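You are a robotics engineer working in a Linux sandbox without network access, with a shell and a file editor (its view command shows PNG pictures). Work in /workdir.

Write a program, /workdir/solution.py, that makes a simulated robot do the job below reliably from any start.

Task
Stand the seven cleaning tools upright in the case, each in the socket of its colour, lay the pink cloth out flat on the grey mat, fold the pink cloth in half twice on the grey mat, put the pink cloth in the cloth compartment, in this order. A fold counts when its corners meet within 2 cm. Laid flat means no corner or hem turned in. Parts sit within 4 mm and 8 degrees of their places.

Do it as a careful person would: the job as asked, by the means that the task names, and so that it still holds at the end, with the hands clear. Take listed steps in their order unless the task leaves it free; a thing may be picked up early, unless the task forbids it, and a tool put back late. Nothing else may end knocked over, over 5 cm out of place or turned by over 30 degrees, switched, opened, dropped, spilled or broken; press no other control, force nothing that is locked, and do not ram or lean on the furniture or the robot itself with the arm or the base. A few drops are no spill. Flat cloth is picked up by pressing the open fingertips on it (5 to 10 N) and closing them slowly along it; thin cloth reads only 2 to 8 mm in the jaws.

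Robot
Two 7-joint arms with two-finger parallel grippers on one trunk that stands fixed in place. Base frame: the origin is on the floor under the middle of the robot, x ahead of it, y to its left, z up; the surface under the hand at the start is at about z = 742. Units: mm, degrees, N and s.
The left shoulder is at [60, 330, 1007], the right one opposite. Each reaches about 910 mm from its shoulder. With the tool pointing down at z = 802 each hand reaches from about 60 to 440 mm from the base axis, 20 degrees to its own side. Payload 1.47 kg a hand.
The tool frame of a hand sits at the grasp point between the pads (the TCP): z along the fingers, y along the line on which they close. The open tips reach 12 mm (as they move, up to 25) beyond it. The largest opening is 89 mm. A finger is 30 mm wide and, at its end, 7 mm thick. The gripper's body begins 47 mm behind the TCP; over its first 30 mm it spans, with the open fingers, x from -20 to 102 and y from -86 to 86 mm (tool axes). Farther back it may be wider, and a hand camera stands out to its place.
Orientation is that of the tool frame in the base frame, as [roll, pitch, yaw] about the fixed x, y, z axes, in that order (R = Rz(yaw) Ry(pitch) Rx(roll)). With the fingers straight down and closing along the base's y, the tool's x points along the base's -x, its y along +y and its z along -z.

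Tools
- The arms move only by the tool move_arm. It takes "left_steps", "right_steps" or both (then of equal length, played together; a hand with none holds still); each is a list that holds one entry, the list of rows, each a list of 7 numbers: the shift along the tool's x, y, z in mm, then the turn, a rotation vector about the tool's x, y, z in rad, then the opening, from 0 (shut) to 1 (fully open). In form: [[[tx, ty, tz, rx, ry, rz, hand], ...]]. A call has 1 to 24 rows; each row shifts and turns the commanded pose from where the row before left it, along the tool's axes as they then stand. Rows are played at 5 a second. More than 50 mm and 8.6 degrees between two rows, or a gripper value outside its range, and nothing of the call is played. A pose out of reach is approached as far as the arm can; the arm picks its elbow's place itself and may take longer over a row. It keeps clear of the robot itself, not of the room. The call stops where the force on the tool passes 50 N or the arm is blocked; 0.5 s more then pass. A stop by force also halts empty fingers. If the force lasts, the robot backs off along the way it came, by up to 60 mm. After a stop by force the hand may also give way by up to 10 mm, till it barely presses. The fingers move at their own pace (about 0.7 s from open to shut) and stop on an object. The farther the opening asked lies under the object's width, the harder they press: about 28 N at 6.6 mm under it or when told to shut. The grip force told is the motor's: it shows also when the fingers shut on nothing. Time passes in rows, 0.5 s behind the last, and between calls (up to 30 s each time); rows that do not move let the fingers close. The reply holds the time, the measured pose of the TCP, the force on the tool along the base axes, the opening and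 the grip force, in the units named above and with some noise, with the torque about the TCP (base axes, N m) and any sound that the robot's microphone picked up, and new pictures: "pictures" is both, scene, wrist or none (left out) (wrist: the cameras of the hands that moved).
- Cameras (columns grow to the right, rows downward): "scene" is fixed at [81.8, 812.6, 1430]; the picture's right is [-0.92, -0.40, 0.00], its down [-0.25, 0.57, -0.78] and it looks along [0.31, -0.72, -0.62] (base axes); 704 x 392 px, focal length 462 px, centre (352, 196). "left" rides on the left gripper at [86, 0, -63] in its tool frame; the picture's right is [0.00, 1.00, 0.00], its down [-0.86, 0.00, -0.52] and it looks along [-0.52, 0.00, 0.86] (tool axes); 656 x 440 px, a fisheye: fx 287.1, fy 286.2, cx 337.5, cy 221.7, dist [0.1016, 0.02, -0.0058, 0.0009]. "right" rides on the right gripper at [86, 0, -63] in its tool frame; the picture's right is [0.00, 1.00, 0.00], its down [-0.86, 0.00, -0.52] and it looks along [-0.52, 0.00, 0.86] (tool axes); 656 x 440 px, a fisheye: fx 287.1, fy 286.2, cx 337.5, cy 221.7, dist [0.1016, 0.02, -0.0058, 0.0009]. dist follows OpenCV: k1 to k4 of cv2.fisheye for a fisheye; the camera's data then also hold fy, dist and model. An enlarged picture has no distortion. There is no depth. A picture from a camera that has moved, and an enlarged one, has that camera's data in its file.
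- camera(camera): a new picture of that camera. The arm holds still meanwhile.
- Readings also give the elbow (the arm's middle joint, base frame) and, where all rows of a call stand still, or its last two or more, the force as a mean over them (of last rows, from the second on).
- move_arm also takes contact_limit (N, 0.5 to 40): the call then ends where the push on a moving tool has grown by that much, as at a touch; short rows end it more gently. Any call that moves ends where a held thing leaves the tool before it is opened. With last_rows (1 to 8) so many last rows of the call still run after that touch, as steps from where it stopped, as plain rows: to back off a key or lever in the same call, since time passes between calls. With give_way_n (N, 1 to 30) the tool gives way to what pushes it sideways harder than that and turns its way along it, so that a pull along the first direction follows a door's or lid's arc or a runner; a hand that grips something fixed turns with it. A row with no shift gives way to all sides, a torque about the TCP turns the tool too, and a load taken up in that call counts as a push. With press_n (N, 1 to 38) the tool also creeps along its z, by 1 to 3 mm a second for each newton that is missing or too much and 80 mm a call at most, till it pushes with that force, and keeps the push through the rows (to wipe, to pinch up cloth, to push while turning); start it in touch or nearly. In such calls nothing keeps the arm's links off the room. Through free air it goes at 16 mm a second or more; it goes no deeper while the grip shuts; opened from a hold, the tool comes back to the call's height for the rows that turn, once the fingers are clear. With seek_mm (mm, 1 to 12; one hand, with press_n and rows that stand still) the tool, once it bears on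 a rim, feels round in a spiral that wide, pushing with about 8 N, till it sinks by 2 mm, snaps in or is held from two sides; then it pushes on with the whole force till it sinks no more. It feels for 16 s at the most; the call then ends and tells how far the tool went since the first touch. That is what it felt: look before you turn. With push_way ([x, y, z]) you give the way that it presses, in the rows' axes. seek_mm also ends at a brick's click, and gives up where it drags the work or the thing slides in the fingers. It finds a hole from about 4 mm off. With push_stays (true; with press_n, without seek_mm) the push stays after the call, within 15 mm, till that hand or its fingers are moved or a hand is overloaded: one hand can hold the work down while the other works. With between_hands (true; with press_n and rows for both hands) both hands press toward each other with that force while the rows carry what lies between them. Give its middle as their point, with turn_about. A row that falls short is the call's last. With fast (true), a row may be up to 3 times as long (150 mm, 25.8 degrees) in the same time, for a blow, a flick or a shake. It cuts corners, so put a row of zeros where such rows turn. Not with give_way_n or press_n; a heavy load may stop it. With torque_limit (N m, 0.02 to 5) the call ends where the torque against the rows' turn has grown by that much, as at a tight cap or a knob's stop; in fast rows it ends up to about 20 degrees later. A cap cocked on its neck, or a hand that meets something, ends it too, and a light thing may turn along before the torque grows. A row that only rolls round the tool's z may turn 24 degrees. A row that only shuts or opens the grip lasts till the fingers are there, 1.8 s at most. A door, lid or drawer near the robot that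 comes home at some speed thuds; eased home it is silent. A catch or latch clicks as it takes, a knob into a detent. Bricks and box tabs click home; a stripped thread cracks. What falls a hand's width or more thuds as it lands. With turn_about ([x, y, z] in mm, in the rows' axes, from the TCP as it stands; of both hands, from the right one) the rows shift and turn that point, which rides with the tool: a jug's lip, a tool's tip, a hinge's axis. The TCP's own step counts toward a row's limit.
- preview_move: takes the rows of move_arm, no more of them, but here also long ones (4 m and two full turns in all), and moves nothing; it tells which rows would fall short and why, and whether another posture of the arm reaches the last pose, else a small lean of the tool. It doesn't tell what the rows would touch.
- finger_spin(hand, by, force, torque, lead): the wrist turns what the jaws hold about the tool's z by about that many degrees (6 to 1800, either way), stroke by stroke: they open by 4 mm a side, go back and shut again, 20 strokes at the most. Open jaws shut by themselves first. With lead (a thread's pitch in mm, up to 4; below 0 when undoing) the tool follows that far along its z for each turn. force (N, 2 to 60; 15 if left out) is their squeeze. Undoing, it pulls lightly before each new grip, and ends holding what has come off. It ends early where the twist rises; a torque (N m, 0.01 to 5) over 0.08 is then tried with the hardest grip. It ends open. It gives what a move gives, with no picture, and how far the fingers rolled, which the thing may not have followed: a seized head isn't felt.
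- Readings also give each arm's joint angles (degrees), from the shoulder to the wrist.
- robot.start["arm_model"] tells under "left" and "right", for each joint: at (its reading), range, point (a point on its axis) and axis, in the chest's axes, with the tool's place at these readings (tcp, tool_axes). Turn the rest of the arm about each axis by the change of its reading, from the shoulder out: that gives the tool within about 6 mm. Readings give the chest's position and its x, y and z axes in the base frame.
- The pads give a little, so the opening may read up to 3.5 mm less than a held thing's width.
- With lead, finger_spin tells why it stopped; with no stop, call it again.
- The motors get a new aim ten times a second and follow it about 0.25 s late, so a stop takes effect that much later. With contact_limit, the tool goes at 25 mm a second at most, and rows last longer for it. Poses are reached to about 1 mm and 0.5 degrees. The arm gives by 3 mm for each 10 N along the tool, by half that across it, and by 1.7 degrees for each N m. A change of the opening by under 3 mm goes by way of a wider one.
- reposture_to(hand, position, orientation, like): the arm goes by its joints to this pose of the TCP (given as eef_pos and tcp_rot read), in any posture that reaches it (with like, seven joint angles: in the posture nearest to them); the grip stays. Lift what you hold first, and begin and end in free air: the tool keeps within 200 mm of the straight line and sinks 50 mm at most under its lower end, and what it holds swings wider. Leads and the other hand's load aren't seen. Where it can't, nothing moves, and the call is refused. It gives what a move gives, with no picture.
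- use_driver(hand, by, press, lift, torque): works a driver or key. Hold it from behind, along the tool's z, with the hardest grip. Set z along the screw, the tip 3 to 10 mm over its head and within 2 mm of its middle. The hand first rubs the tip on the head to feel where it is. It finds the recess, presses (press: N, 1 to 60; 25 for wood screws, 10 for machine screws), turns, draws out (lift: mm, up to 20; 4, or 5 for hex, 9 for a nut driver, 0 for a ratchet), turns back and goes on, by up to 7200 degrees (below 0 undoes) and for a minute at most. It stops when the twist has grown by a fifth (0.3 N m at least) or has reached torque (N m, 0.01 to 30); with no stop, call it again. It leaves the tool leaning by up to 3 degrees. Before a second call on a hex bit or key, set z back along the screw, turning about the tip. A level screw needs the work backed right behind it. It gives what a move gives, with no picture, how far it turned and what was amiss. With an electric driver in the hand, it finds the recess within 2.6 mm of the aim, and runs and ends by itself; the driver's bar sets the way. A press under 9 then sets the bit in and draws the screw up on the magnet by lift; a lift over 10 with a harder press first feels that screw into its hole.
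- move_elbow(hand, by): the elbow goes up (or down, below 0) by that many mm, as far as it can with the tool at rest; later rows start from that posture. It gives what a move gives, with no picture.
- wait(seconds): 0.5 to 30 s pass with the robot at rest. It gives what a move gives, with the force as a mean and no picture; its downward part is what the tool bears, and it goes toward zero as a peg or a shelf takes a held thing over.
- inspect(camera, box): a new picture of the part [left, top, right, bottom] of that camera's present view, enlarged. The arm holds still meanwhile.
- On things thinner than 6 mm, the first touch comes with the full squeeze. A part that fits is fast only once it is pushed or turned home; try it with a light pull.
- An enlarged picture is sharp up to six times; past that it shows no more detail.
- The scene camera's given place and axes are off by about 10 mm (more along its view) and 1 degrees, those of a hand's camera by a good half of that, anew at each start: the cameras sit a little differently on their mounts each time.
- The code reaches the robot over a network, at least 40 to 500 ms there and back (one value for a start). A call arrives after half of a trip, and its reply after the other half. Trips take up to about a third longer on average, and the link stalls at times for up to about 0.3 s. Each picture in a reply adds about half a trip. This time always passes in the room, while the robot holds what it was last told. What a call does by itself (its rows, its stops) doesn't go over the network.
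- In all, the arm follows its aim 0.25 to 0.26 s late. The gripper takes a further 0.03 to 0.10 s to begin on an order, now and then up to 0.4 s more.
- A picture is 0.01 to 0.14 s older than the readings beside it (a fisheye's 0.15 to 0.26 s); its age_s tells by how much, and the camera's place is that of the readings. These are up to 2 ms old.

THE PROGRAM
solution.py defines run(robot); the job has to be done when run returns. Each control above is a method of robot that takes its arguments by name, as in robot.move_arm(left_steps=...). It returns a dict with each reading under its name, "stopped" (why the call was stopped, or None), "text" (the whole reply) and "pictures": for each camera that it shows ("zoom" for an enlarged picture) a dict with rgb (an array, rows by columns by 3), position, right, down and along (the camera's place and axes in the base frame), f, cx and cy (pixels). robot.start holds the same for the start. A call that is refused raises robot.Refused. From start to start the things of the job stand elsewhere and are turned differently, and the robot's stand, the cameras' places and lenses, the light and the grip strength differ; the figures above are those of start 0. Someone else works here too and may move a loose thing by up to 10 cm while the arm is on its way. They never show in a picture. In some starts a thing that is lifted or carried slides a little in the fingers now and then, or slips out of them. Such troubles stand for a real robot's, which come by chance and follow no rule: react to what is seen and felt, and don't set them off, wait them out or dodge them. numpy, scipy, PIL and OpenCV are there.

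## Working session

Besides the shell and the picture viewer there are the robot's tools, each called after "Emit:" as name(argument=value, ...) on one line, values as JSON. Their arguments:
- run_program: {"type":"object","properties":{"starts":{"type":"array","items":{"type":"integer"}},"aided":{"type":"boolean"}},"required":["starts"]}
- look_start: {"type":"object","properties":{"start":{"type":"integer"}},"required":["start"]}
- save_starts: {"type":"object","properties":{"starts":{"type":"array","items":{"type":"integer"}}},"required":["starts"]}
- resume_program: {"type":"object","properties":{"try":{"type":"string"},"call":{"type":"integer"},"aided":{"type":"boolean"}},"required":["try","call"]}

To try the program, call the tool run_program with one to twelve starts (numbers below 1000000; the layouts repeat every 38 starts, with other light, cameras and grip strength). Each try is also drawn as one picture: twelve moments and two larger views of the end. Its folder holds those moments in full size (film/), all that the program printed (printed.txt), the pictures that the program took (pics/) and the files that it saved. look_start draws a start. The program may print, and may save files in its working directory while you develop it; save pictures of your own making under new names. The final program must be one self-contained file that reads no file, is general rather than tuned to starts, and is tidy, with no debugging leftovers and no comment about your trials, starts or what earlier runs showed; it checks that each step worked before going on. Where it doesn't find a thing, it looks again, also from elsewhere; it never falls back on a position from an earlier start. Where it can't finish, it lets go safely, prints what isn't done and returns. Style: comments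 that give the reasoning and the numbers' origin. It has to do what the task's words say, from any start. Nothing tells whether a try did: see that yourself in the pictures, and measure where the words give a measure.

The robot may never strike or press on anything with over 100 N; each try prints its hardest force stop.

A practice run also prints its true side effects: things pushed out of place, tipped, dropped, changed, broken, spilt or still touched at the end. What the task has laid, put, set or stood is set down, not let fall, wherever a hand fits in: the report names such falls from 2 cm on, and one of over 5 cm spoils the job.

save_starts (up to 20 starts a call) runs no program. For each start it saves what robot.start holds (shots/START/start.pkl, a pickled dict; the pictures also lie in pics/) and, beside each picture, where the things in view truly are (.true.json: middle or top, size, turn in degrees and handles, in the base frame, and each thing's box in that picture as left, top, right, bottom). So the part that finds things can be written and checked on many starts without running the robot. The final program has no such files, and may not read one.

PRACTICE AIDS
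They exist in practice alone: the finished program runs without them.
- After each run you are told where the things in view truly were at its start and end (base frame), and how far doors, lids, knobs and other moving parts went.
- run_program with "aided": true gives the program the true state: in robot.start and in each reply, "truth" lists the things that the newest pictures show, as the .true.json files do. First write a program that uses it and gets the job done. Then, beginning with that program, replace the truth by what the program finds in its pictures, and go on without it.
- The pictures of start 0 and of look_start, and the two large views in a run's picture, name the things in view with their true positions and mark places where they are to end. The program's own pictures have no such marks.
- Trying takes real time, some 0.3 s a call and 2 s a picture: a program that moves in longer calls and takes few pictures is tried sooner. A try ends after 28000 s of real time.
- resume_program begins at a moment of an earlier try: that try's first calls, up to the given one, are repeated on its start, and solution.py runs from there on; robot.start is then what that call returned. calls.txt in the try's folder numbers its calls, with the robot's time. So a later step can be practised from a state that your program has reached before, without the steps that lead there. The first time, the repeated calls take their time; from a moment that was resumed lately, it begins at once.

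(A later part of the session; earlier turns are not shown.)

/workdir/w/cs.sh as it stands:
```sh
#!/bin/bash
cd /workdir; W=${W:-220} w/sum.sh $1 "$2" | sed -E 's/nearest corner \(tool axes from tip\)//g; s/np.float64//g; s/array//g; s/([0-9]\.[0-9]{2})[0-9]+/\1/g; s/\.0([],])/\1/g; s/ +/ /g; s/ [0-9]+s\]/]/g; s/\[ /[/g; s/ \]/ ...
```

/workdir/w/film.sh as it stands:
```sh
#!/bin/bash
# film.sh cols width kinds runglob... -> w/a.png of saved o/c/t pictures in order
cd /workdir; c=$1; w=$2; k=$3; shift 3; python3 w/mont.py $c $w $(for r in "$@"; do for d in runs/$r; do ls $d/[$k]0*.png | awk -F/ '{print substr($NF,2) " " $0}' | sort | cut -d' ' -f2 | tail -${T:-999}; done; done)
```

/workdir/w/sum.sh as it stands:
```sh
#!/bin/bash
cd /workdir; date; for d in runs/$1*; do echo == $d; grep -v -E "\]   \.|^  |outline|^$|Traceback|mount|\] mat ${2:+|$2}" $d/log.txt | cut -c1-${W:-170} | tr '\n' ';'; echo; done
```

Emit:
run_program(starts=[7,4,34,9], aided=true)

```text
start 7: the program ran to its end; ended at 407 s after 198 calls; force stops 0; side effects: none; picture: runs/034_start7/film.png
truly, at the start (base frame, mm): black kit case middle [618.0, 244.0, 755.0], turned -94.0 degrees; blue screen spray middle [405.0, 447.0, 788.0], turned 42.0 degrees; red air duster middle [441.0, 161.0, 792.0], turned -107.0 degrees; purple dropper bottle middle [427.0, 94.0, 779.0], turned -81.0 degrees; yellow keyboard brush middle [385.0, 283.0, 783.0], turned -88.0 degrees; green gel pot middle [462.0, 235.0, 768.0], turned 141.0 degrees; orange swab tube middle [383.0, 205.0, 782.0], turned 174.0 degrees; teal lens pen middle [472.0, 94.0, 778.0], turned 41.0 degrees; pink cloth middle [587.0, -113.0, 760.0], its own corners [[494.0, -69.0, 757.0], [564.0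, -99.0, 743.0], [570.0, -166.0, 765.0], [652.0, -12.0, 743.0]], 32% lying open; grey mat top [560.0, -155.0, 742.0], turned -90.0 degrees; cloth compartment top [615.0, 189.0, 746.0], turned -94.0 degrees
truly, at the end (base frame, mm): black kit case middle [618.0, 244.0, 755.0], turned -94.0 degrees; blue screen spray middle [405.0, 447.0, 788.0], turned 42.0 degrees; red air duster middle [441.0, 161.0, 792.0], turned -107.0 degrees; purple dropper bottle middle [427.0, 94.0, 779.0], turned -81.0 degrees; yellow keyboard brush middle [385.0, 283.0, 783.0], turned -88.0 degrees; green gel pot middle [462.0, 235.0, 768.0], turned 141.0 degrees; orange swab tube middle [383.0, 205.0, 782.0], turned 174.0 degrees; teal lens pen middle [472.0, 94.0, 778.0], turned 41.0 degrees; pink cloth middle [525.0, -129.0, 750.0], its own corners [[474.0, -202.0, 746.0], [454.0, -190.0, 743.0], [461.0, -196.0, 744.0], [487.0, -191.0, 743.0]], 25% lying open; grey mat top [560.0, -155.0, 742.0], turned -90.0 degrees; cloth compartment top [615.0, 189.0, 746.0], turned -94.0 degrees; teal t-shirt middle [388.0, 836.0, 784.0], its own corners (two of the hem, then the upper outer ends) [[295.0, 828.0, 744.0], [399.0, 855.0, 742.0], [308.0, 708.0, 752.0], [320.0, 896.0, 741.0]], the middle of its top edge [499.0, 804.0, 744.0], 12% lying open; light switch rocker middle [886.0, -330.0, 1143.0], turned to 7.0 degrees (shut -7.0, open 7.0)
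truly, parts that move: light switch rocker turns from -7 (shut) to 7 (open) degrees: 7 at the start, 7 to 7 on the way, 7 at the end

start 4: the program ran to its end; ended at 300 s after 164 calls; force stops 0; side effects: kit cloth is still touched; picture: runs/034_start4/film.png
truly, at the start (base frame, mm): black kit case middle [718.0, 302.0, 755.0], turned 44.0 degrees; blue screen spray middle [492.0, 196.0, 788.0], turned 156.0 degrees; red air duster middle [598.0, 531.0, 792.0], turned 18.0 degrees; purple dropper bottle middle [480.0, 323.0, 779.0], turned -3.0 degrees; yellow keyboard brush middle [434.0, 333.0, 783.0], turned -75.0 degrees; green gel pot middle [496.0, 499.0, 768.0], turned 178.0 degrees; orange swab tube middle [497.0, 370.0, 782.0], turned 173.0 degrees; teal lens pen middle [446.0, 446.0, 778.0], turned 94.0 degrees; pink cloth middle [662.0, -2.0, 762.0], its own corners [[577.0, 43.0, 750.0], [634.0, -9.0, 743.0], [624.0, -56.0, 754.0], [714.0, 90.0, 743.0]], 24% lying open; grey mat top [610.0, -55.0, 742.0], turned -90.0 degrees; cloth compartment top [757.0, 340.0, 746.0], turned 44.0 degrees
truly, at the end (base frame, mm): black kit case middle [718.0, 302.0, 755.0], turned 44.0 degrees; blue screen spray middle [492.0, 196.0, 788.0], turned 156.0 degrees; red air duster middle [598.0, 531.0, 792.0], turned 18.0 degrees; purple dropper bottle middle [480.0, 323.0, 779.0], turned -3.0 degrees; yellow keyboard brush middle [434.0, 333.0, 783.0], turned -75.0 degrees; green gel pot middle [496.0, 499.0, 768.0], turned 178.0 degrees; orange swab tube middle [497.0, 370.0, 782.0], turned 173.0 degrees; teal lens pen middle [446.0, 446.0, 778.0], turned 94.0 degrees; pink cloth middle [652.0, -70.0, 752.0], its own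 corners [[681.0, -193.0, 743.0], [558.0, -119.0, 751.0], [616.0, 70.0, 755.0], [558.0, -42.0, 755.0]], 40% lying open; grey mat top [610.0, -55.0, 742.0], turned -90.0 degrees; cloth compartment top [757.0, 340.0, 746.0], turned 44.0 degrees; light switch rocker middle [936.0, -230.0, 1143.0], turned to 7.0 degrees (shut -7.0, open 7.0)
truly, parts that move: light switch rocker turns from -7 (shut) to 7 (open) degrees: 7 at the start, 7 to 7 on the way, 7 at the end

start 34: the program ran to its end; ended at 340 s after 182 calls; force stops 0; side effects: none; picture: runs/034_start34/film.png
truly, at the start (base frame, mm): black kit case middle [567.0, 186.0, 755.0], turned 16.0 degrees; blue screen spray middle [556.0, 417.0, 788.0], turned -69.0 degrees; red air duster middle [351.0, 394.0, 792.0], turned -154.0 degrees; purple dropper bottle middle [362.0, 148.0, 779.0], turned -159.0 degrees; yellow keyboard brush middle [412.0, 353.0, 783.0], turned -110.0 degrees; green gel pot middle [449.0, 433.0, 768.0], turned 152.0 degrees; orange swab tube middle [311.0, 117.0, 782.0], turned -117.0 degrees; teal lens pen middle [321.0, 238.0, 778.0], turned 50.0 degrees; pink cloth middle [526.0, -104.0, 762.0], its own corners [[477.0, -30.0, 753.0], [516.0, -92.0, 743.0], [469.0, -133.0, 754.0], [602.0, -35.0, 743.0]], 26% lying open; grey mat top [510.0, -155.0, 742.0], turned -90.0 degrees; cloth compartment top [619.0, 201.0, 746.0], turned 16.0 degrees
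truly, at the end (base frame, mm): black kit case middle [567.0, 186.0, 755.0], turned 16.0 degrees; blue screen spray middle [556.0, 417.0, 788.0], turned -69.0 degrees; red air duster middle [351.0, 394.0, 792.0], turned -154.0 degrees; purple dropper bottle middle [362.0, 148.0, 779.0], turned -159.0 degrees; yellow keyboard brush middle [412.0, 353.0, 783.0], turned -110.0 degrees; green gel pot middle [449.0, 433.0, 768.0], turned 152.0 degrees; orange swab tube middle [311.0, 117.0, 782.0], turned -117.0 degrees; teal lens pen middle [321.0, 238.0, 778.0], turned 50.0 degrees; pink cloth middle [514.0, -154.0, 744.0], its own corners [[664.0, -276.0, 745.0], [641.0, -10.0, 745.0], [367.0, -27.0, 743.0], [390.0, -300.0, 743.0]], 97% lying open; grey mat top [510.0, -155.0, 742.0], turned -90.0 degrees; cloth compartment top [619.0, 201.0, 746.0], turned 16.0 degrees; teal t-shirt middle [339.0, 836.0, 784.0], its own corners (two of the hem, then the upper outer ends) [[245.0, 828.0, 744.0], [349.0, 855.0, 742.0], [258.0, 708.0, 752.0], [270.0, 896.0, 741.0]], the middle of its top edge [449.0, 804.0, 744.0], 12% lying open
truly, parts that move: light switch rocker turns from -7 (shut) to 7 (open) degrees: 7 at the start, 7 to 7 on the way, 7 at the end

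start 9: the program ran to its end; ended at 190 s after 103 calls; force stops 0; side effects: kit cloth is still touched; picture: runs/034_start9/film.png
truly, at the start (base frame, mm): black kit case middle [580.0, 220.0, 755.0], turned -75.0 degrees; blue screen spray middle [399.0, 236.0, 788.0], turned -19.0 degrees; red air duster middle [461.0, 443.0, 792.0], turned 116.0 degrees; purple dropper bottle middle [333.0, 117.0, 779.0], turned -136.0 degrees; yellow keyboard brush middle [421.0, 291.0, 783.0], turned -114.0 degrees; green gel pot middle [369.0, 367.0, 768.0], turned 124.0 degrees; orange swab tube middle [402.0, 175.0, 782.0], turned 165.0 degrees; teal lens pen middle [400.0, 84.0, 778.0], turned 121.0 degrees; pink cloth middle [501.0, -100.0, 762.0], its own corners [[445.0, -28.0, 758.0], [492.0, -93.0, 743.0], [451.0, -143.0, 754.0], [560.0, -18.0, 743.0]], 26% lying open; grey mat top [510.0, -155.0, 742.0], turned -90.0 degrees; cloth compartment top [595.0, 167.0, 746.0], turned -75.0 degrees
truly, at the end (base frame, mm): black kit case middle [580.0, 220.0, 755.0], turned -75.0 degrees; blue screen spray middle [399.0, 236.0, 788.0], turned -19.0 degrees; red air duster middle [461.0, 443.0, 792.0], turned 116.0 degrees; purple dropper bottle middle [333.0, 117.0, 779.0], turned -136.0 degrees; yellow keyboard brush middle [421.0, 291.0, 783.0], turned -114.0 degrees; green gel pot middle [369.0, 367.0, 768.0], turned 124.0 degrees; orange swab tube middle [402.0, 175.0, 782.0], turned 165.0 degrees; teal lens pen middle [419.0, 51.0, 751.0], turned 44.0 degrees; pink cloth middle [543.0, -181.0, 750.0], its own corners [[460.0, -198.0, 743.0], [494.0, -23.0, 744.0], [407.0, -242.0, 743.0], [588.0, -283.0, 752.0]], 50% lying open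; grey mat top [510.0, -155.0, 742.0], turned -90.0 degrees; cloth compartment top [595.0, 167.0, 746.0], turned -75.0 degrees; light switch rocker middle [836.0, -330.0, 1143.0], turned to 7.0 degrees (shut -7.0, open 7.0)
truly, parts that move: light switch rocker turns from -7 (shut) to 7 (open) degrees: 7 at the start, 7 to 7 on the way, 7 at the end
```

```bash
cd /workdir && W=160 w/cs.sh 034 MAT; w/film.sh 8 245 ocs '034*'
```

```text
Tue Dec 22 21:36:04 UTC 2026
== runs/034_start34
[53] flat? 0.27 [179.1 111.6 128.8 185.1] [7.9 12.7 17.8 30.8] 40.0;[64] pinched r 2.4 corner [19.7 9.4 24.3];[73] far [((0.76),([283.2,-45.5]),([60.,155.]))] [(-0.42),(-0.7)];[84] pinched l 2.1 corner [-11.7 12.4 24.3];[88] taut 300.0 312.44;[97] apex 0.68 232.37 [1. 0.1] 0.03;[97] apex 0.61 313.19 [1. 0.3] 1.13;[97] apex 0.41 14.74 [1. -0.1] 0.79;[97] apex 0.32 306.82 [0.1 1.] 1.35;[97] apex 0.27 284.62 [0.7 0.8] 0.04;[108] pinched l 1.6 corner [-1.7 12.8 26.3];[111] taut 245.0 230.58;[137] flat? 0.96 [253.4 275.9 262.2 262.1] [6.1 1.4 4. 3.6] 20.0;[137] end [645.4 -289.7] 280.0 ((0.07),(0.11)) 0.75 0.73 1.12;[137] end [627.7 -12.7] 276.0 ((0.14),(0.06)) 0.73 0.52 1.58;[150] pinched l 2.1 corner [-12.3 -17.9 21.6];[152] pinched r 2.5 corner [8.9 -17.6 21.2];[156] taut 250.21 255.73;[182] flat? 1.02 [264.5 281. 264.4 276.5] [3.1 3.1 3.4 0.1] 10.0;[182] TIME;
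== runs/034_start4
[53] flat? 0.27 [112.8 132.9 190.3 139.1] [20.1 6.6 18.2 4.2] 40.0;[65] pinched r 3.1 corner [-23.6 8.9 7.3];[74] SETBACK the cloth is not where it was laid;[93] flat? 0.2 [112.2 108.2 112.8 174.6] [2.5 6.9 25.3 21.8] 32.0;[104] pinched r 4.0 corner [-16.3 10.6 23.6];[112] far [((0.31),([250.6,-46.4]),([25.5,15.5])),((0.1),([245.8,-60.4]),([14.5,224.5]))] [];[120] far [((0.33),([220.5,-11.4]),([46.5,72.5]))] [];[130] far [((0.29),([245.1,-47.9]),([24. ,13.5])),((0.17),([239.4,-59.8]),([12.5,229.]))] [];[139] far [((0.27),([242.4,-37.]),([20.5,19.])),((0.13),([239.9,-56.3]),([18.5,104.]))] [(-0;[150] pinched l 2.1 corner [-24.5 -35.6 24.2];[153] taut 300.0 281.17;[163] apex 0.69 284.96 [1. 0.1] 0.93;[163] apex 0.52 286.74 [0.1 0.9] 0.98;[163] apex 0.39 12.42 [0.2 1.] 0.07;[164] TIME;
== runs/034_start7
[54] flat? 0.34 [164. 81. 197.9 206.3] [15.8 12.1 1.6 17.3] 32.0;[65] pinched r 2.7 corner [-6.8 -17.5 20.6];[75] far [((0.43),([289.5,46.]),([66. ,151.5]))] [(-0.28),(-0.39)];[86] pinched l 2.7 corner [-10.4 13.6 20.7];[89] taut 300.0 338.11;[97] apex 0.54 248.21 [1. 0.] 0.05;[97] apex 0.36 326.31 [1. 0.] 1.29;[97] apex 0.32 328.1 [0.2 0.9] 0.95;[108] pinched l 2.6 corner [7. 14.2 28.3];[111] taut 245.0 244.96;[138] flat? 1.02 [274.7 271.5 266.2 275.3] [1.3 0.5 1.1 1.2] 10.0;[138] FLAT ([],[5,10,1,1]);[138] fold1 4.1 184.82 240.0 [(0.0),(11.99)];[151] pinched l 3.2 corner [-28.8 -103. 12.];[153] pinched r 2.7 corner [4.6 -119.5 22.2];[166] ONCE ([6,22],[1,1,1,1]) [139.8 276.7 132.9 284.4] [3.9 2.1 2.7 6.9];[166] fold2 1.7 -211.37 -180.0 [(12.0),(20.0)];[184] pinched l 2.5 corner [-107.3 110.6 50.4];[186] pinched r 2.8 corner [35.9 -108.1 16.9];[198] TWICE ([9,14,17,23,26,33],[4,1,2,1]) [140.4 133.1 140.2 146.4] [9.8 0.1 3.2 1.7];
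== runs/034_start9
[53] flat? 0.27 [159.6 205.9 166. 61.1] [17.6 9.3 29.3 17.7] 34.0;[64] pinched r 2.4 corner [26.9 -26.6 26.5];[73] far [((0.77),([277.1,-27.]),([77.5,140.5]))] [(-0.68),(-0.74)];[84] pinched l 2.4 corner [-12.3 11.9 24.2];[88] taut 300.0 302.98;[97] apex 0.66 230.13 [1. 0.1] 0.03;[97] apex 0.52 304.61 [1. 0.3] 1.06;[97] apex 0.24 299.32 [0.2 0.9] 1.42;[99] SETBACK the L arm fell short;<run_path>.Setback: the L arm fell short;During handling of the above exception,another exception occurred:;<run_path>.Setback: the L arm fell short;
```

View /workdir/w/a.png

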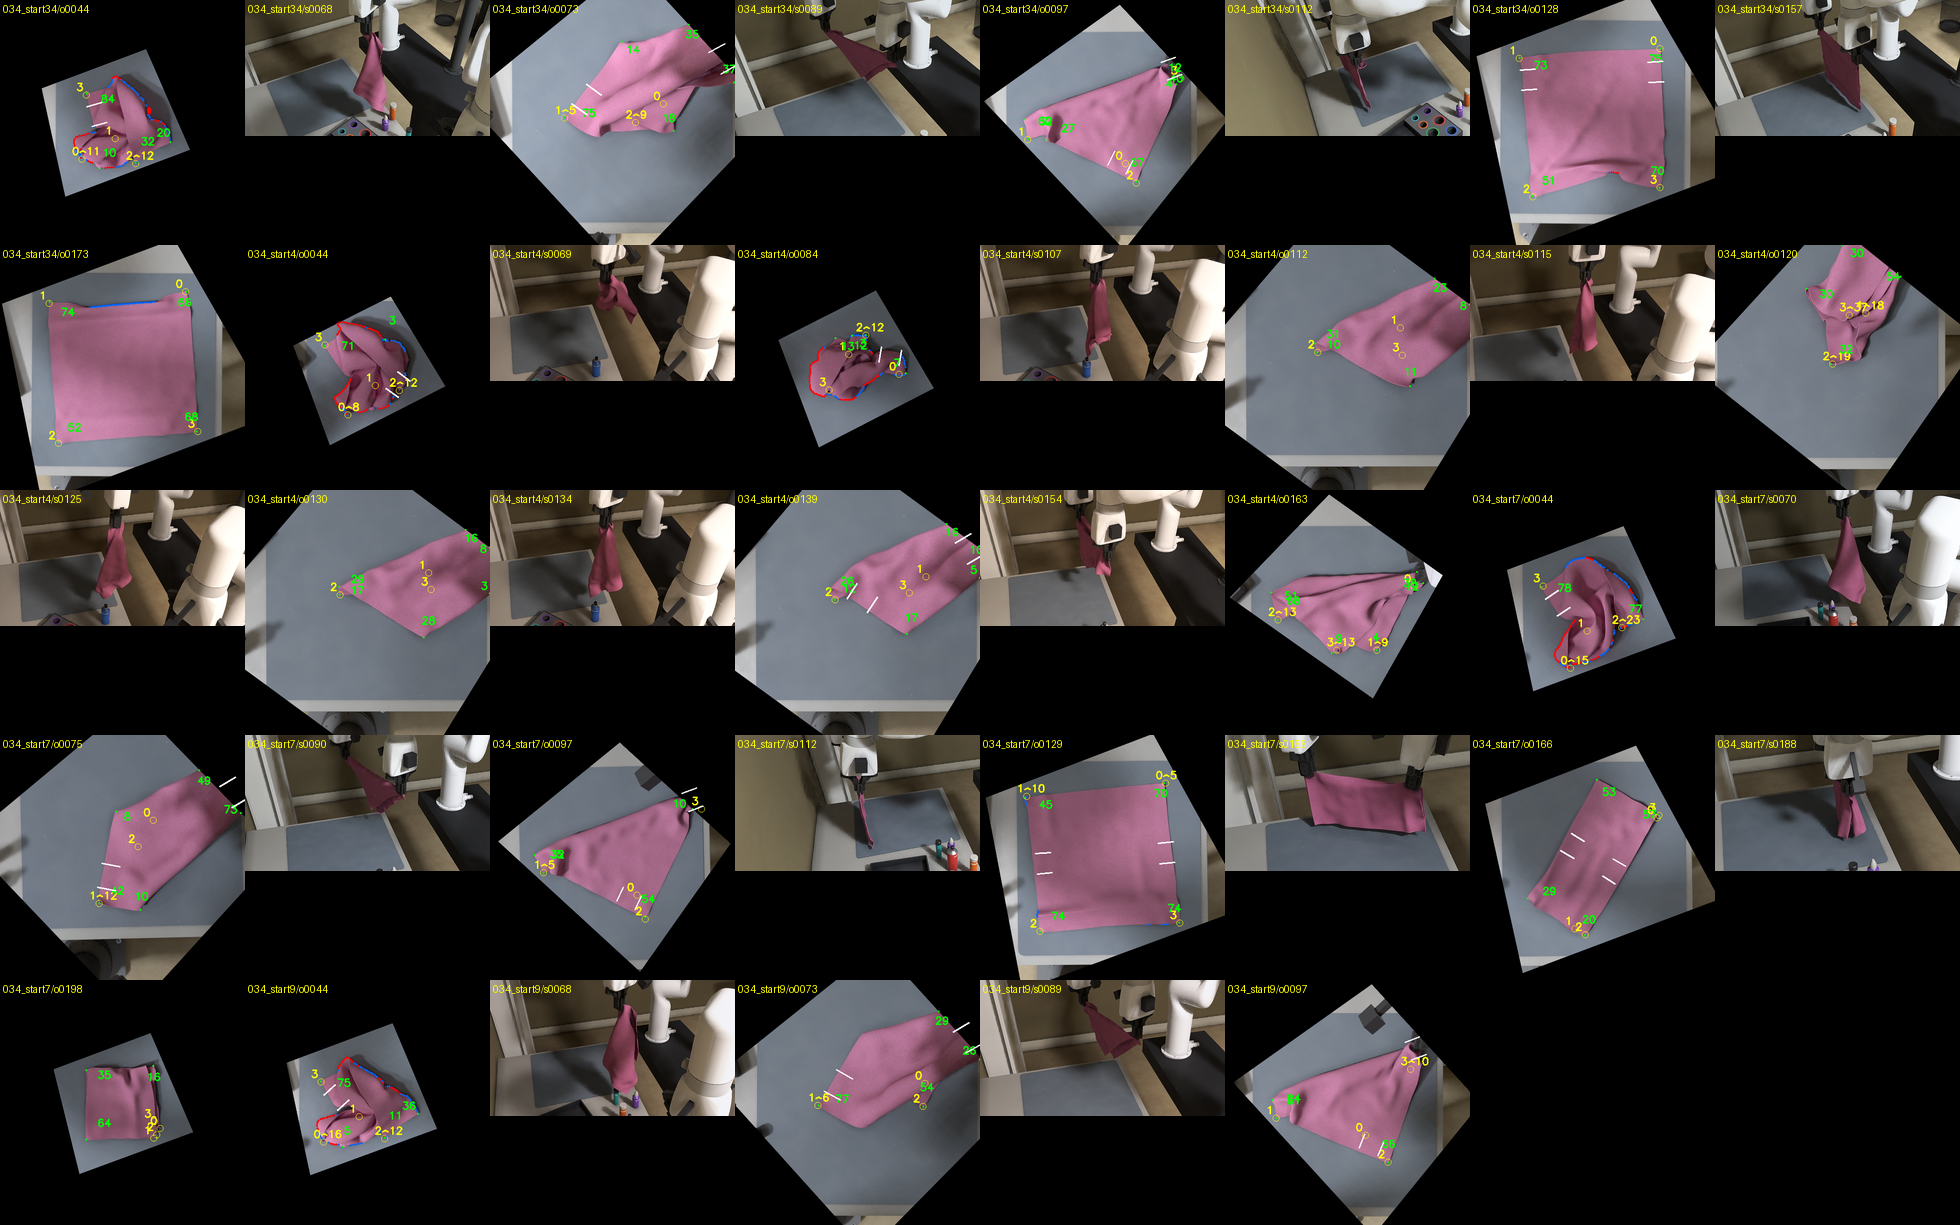

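```bash
cd /workdir; grep -E "outline" runs/034_start7/log.txt | tail -3; awk -F'[[ ]' '$2>=139 && $2<=165' runs/034_start7/log.txt | sed -E 's/ +/ /g; s/J\[[^]]*\]//g' | cut -c1-230; tail -32 runs/034_start9/log.txt | grep -E "^\[" | sed -E 's/ +/ /g' | cut -c1-400; python3 w/mont.py 4 490 runs/034_start7/{o0129,t0151,t0153,s015*,o0166,t0184,t0186,s0188,o0198,t011*}.png
```

```text
[129 259s] outline area 1.02 open 0.97 top 755.0 truth [[705, -263, 747], [678, 5, 752], [416, -18, 743], [432, -292, 743]]
[166 334s] outline area 0.52 open 0.51 top 758.0 truth [[640, -277, 743], [422, -116, 743], [411, -136, 743], [645, -281, 743]]
[198 405s] outline area 0.27 open 0.25 top 772.0 truth [[474, -202, 746], [454, -190, 743], [461, -196, 744], [487, -191, 743]]
[139 274s] . e_arm 1 2r R [ 508.7 -15.7 1014.3] F[0.2 0.8 0.7] g89.0/0  
[140 279s] . e_arm 19 4r R [ 569.9 -281.8 837. ] F[-1.1 0. 0.4] g40.5/0  
[141 280s] . e_arm 1 1r L [ 360.3 500. 1030. ] F[0.3 0.4 0.8] g88.6/0  
[142 284s] . e_arm 16 3r L [546.3 -4.6 839. ] F[-0.1 -0.6 -0.2] g39.9/0  
[145 288s] . e_arm 4 2r L [549.8 -20.9 783.7] F[0. 0.5 0. ] g39.9/0  R [ 569.6 -265.4 781.5] F[ 0.1 1.4 -0.2] g40.5/0  
[146 289s] . e_arm 2 1r L [550.1 -21.5 772.9] F[ 0.5 0.1 -0.1] g39.9/0  R [ 570.5 -266.7 770.5] F[0.5 0.6 0.4] g40.5/0  
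[147 292s] . e_arm 5 {'press_n': 8.0} 7r L [552.6 -24.6 769.2] F[0.7 0.5 4.9] g39.6/0  R [ 572.1 -266.9 768.1] F[0. 0.9 7.1] g36.8/2  
[148 300s] . e_arm 10 {'press_n': 8.0} 28r L [549.9 -24.5 770.1] F[-0.9 0. 9.4] g8.2/17  R [ 567.6 -267.4 768.3] F[-3.4 0.2 7.2] g2.7/7  
[149 302s] . e_arm 4 6r L [548.6 -21.3 792.5] F[-0.6 -0.3 0.5] g3.2/7  R [ 565.4 -267.7 794.6] F[-0.1 -0.1 0.6] g2.7/6  
[151 304s] pinched l 3.2 corner [ -28.8 -103. 12. ]
[153 306s] pinched r 2.7 corner [ 4.6 -119.5 22.2]
[154 310s] . e_arm 15 13r L [ 413. -169.1 908.4] F[-0.3 1.1 -0.2] g3.2/7  R [ 628.3 -292.5 906.4] F[-0.2 -0.4 0.4] g2.7/6  
[156 312s] . e_arm 4 4r L [ 412.9 -170.6 908.3] F[ 0.2 -1.1 -0.7] g3.2/7  R [ 627.4 -292.4 906.5] F[0.5 0.2 0.1] g2.7/6  
[157 318s] . e_arm 19 17r L [492.9 -32.7 775.3] F[ 1.1 -0.6 1. ] g3.2/7  R [ 697.7 -157.5 771.9] F[-0.1 -0.1 -0.1] g2.7/6  
[158 319s] . elbow 0 6r L [493. -33. 775.7] F[-0.9 -1. 1. ] g2.8/6  
[159 321s] . elbow 0 5r R [ 697.9 -157.5 771.8] F[0.4 0.3 0.4] g2.7/6  
[160 324s] . e_arm 8 6r L [497.3 -17.6 892.4] F[-0.4 -0.1 0.5] g19.6/0  R [ 695.9 -146.4 894.8] F[-0.9 -0.1 1.2] g19.9/0  
[161 325s] . e_arm 2 1r L [497.4 -15. 949.3] F[0.4 0. 0. ] g19.6/0  
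[162 329s] . e_arm 12 3r L [ 361.6 497.4 1028.2] F[-1.4 -0.2 -0.5] g88.2/0  
[163 332s] . e_arm 10 2r R [ 493.5 -175.8 1080.2] F[ 1. -0.4 -0.4] g89.0/0  
```

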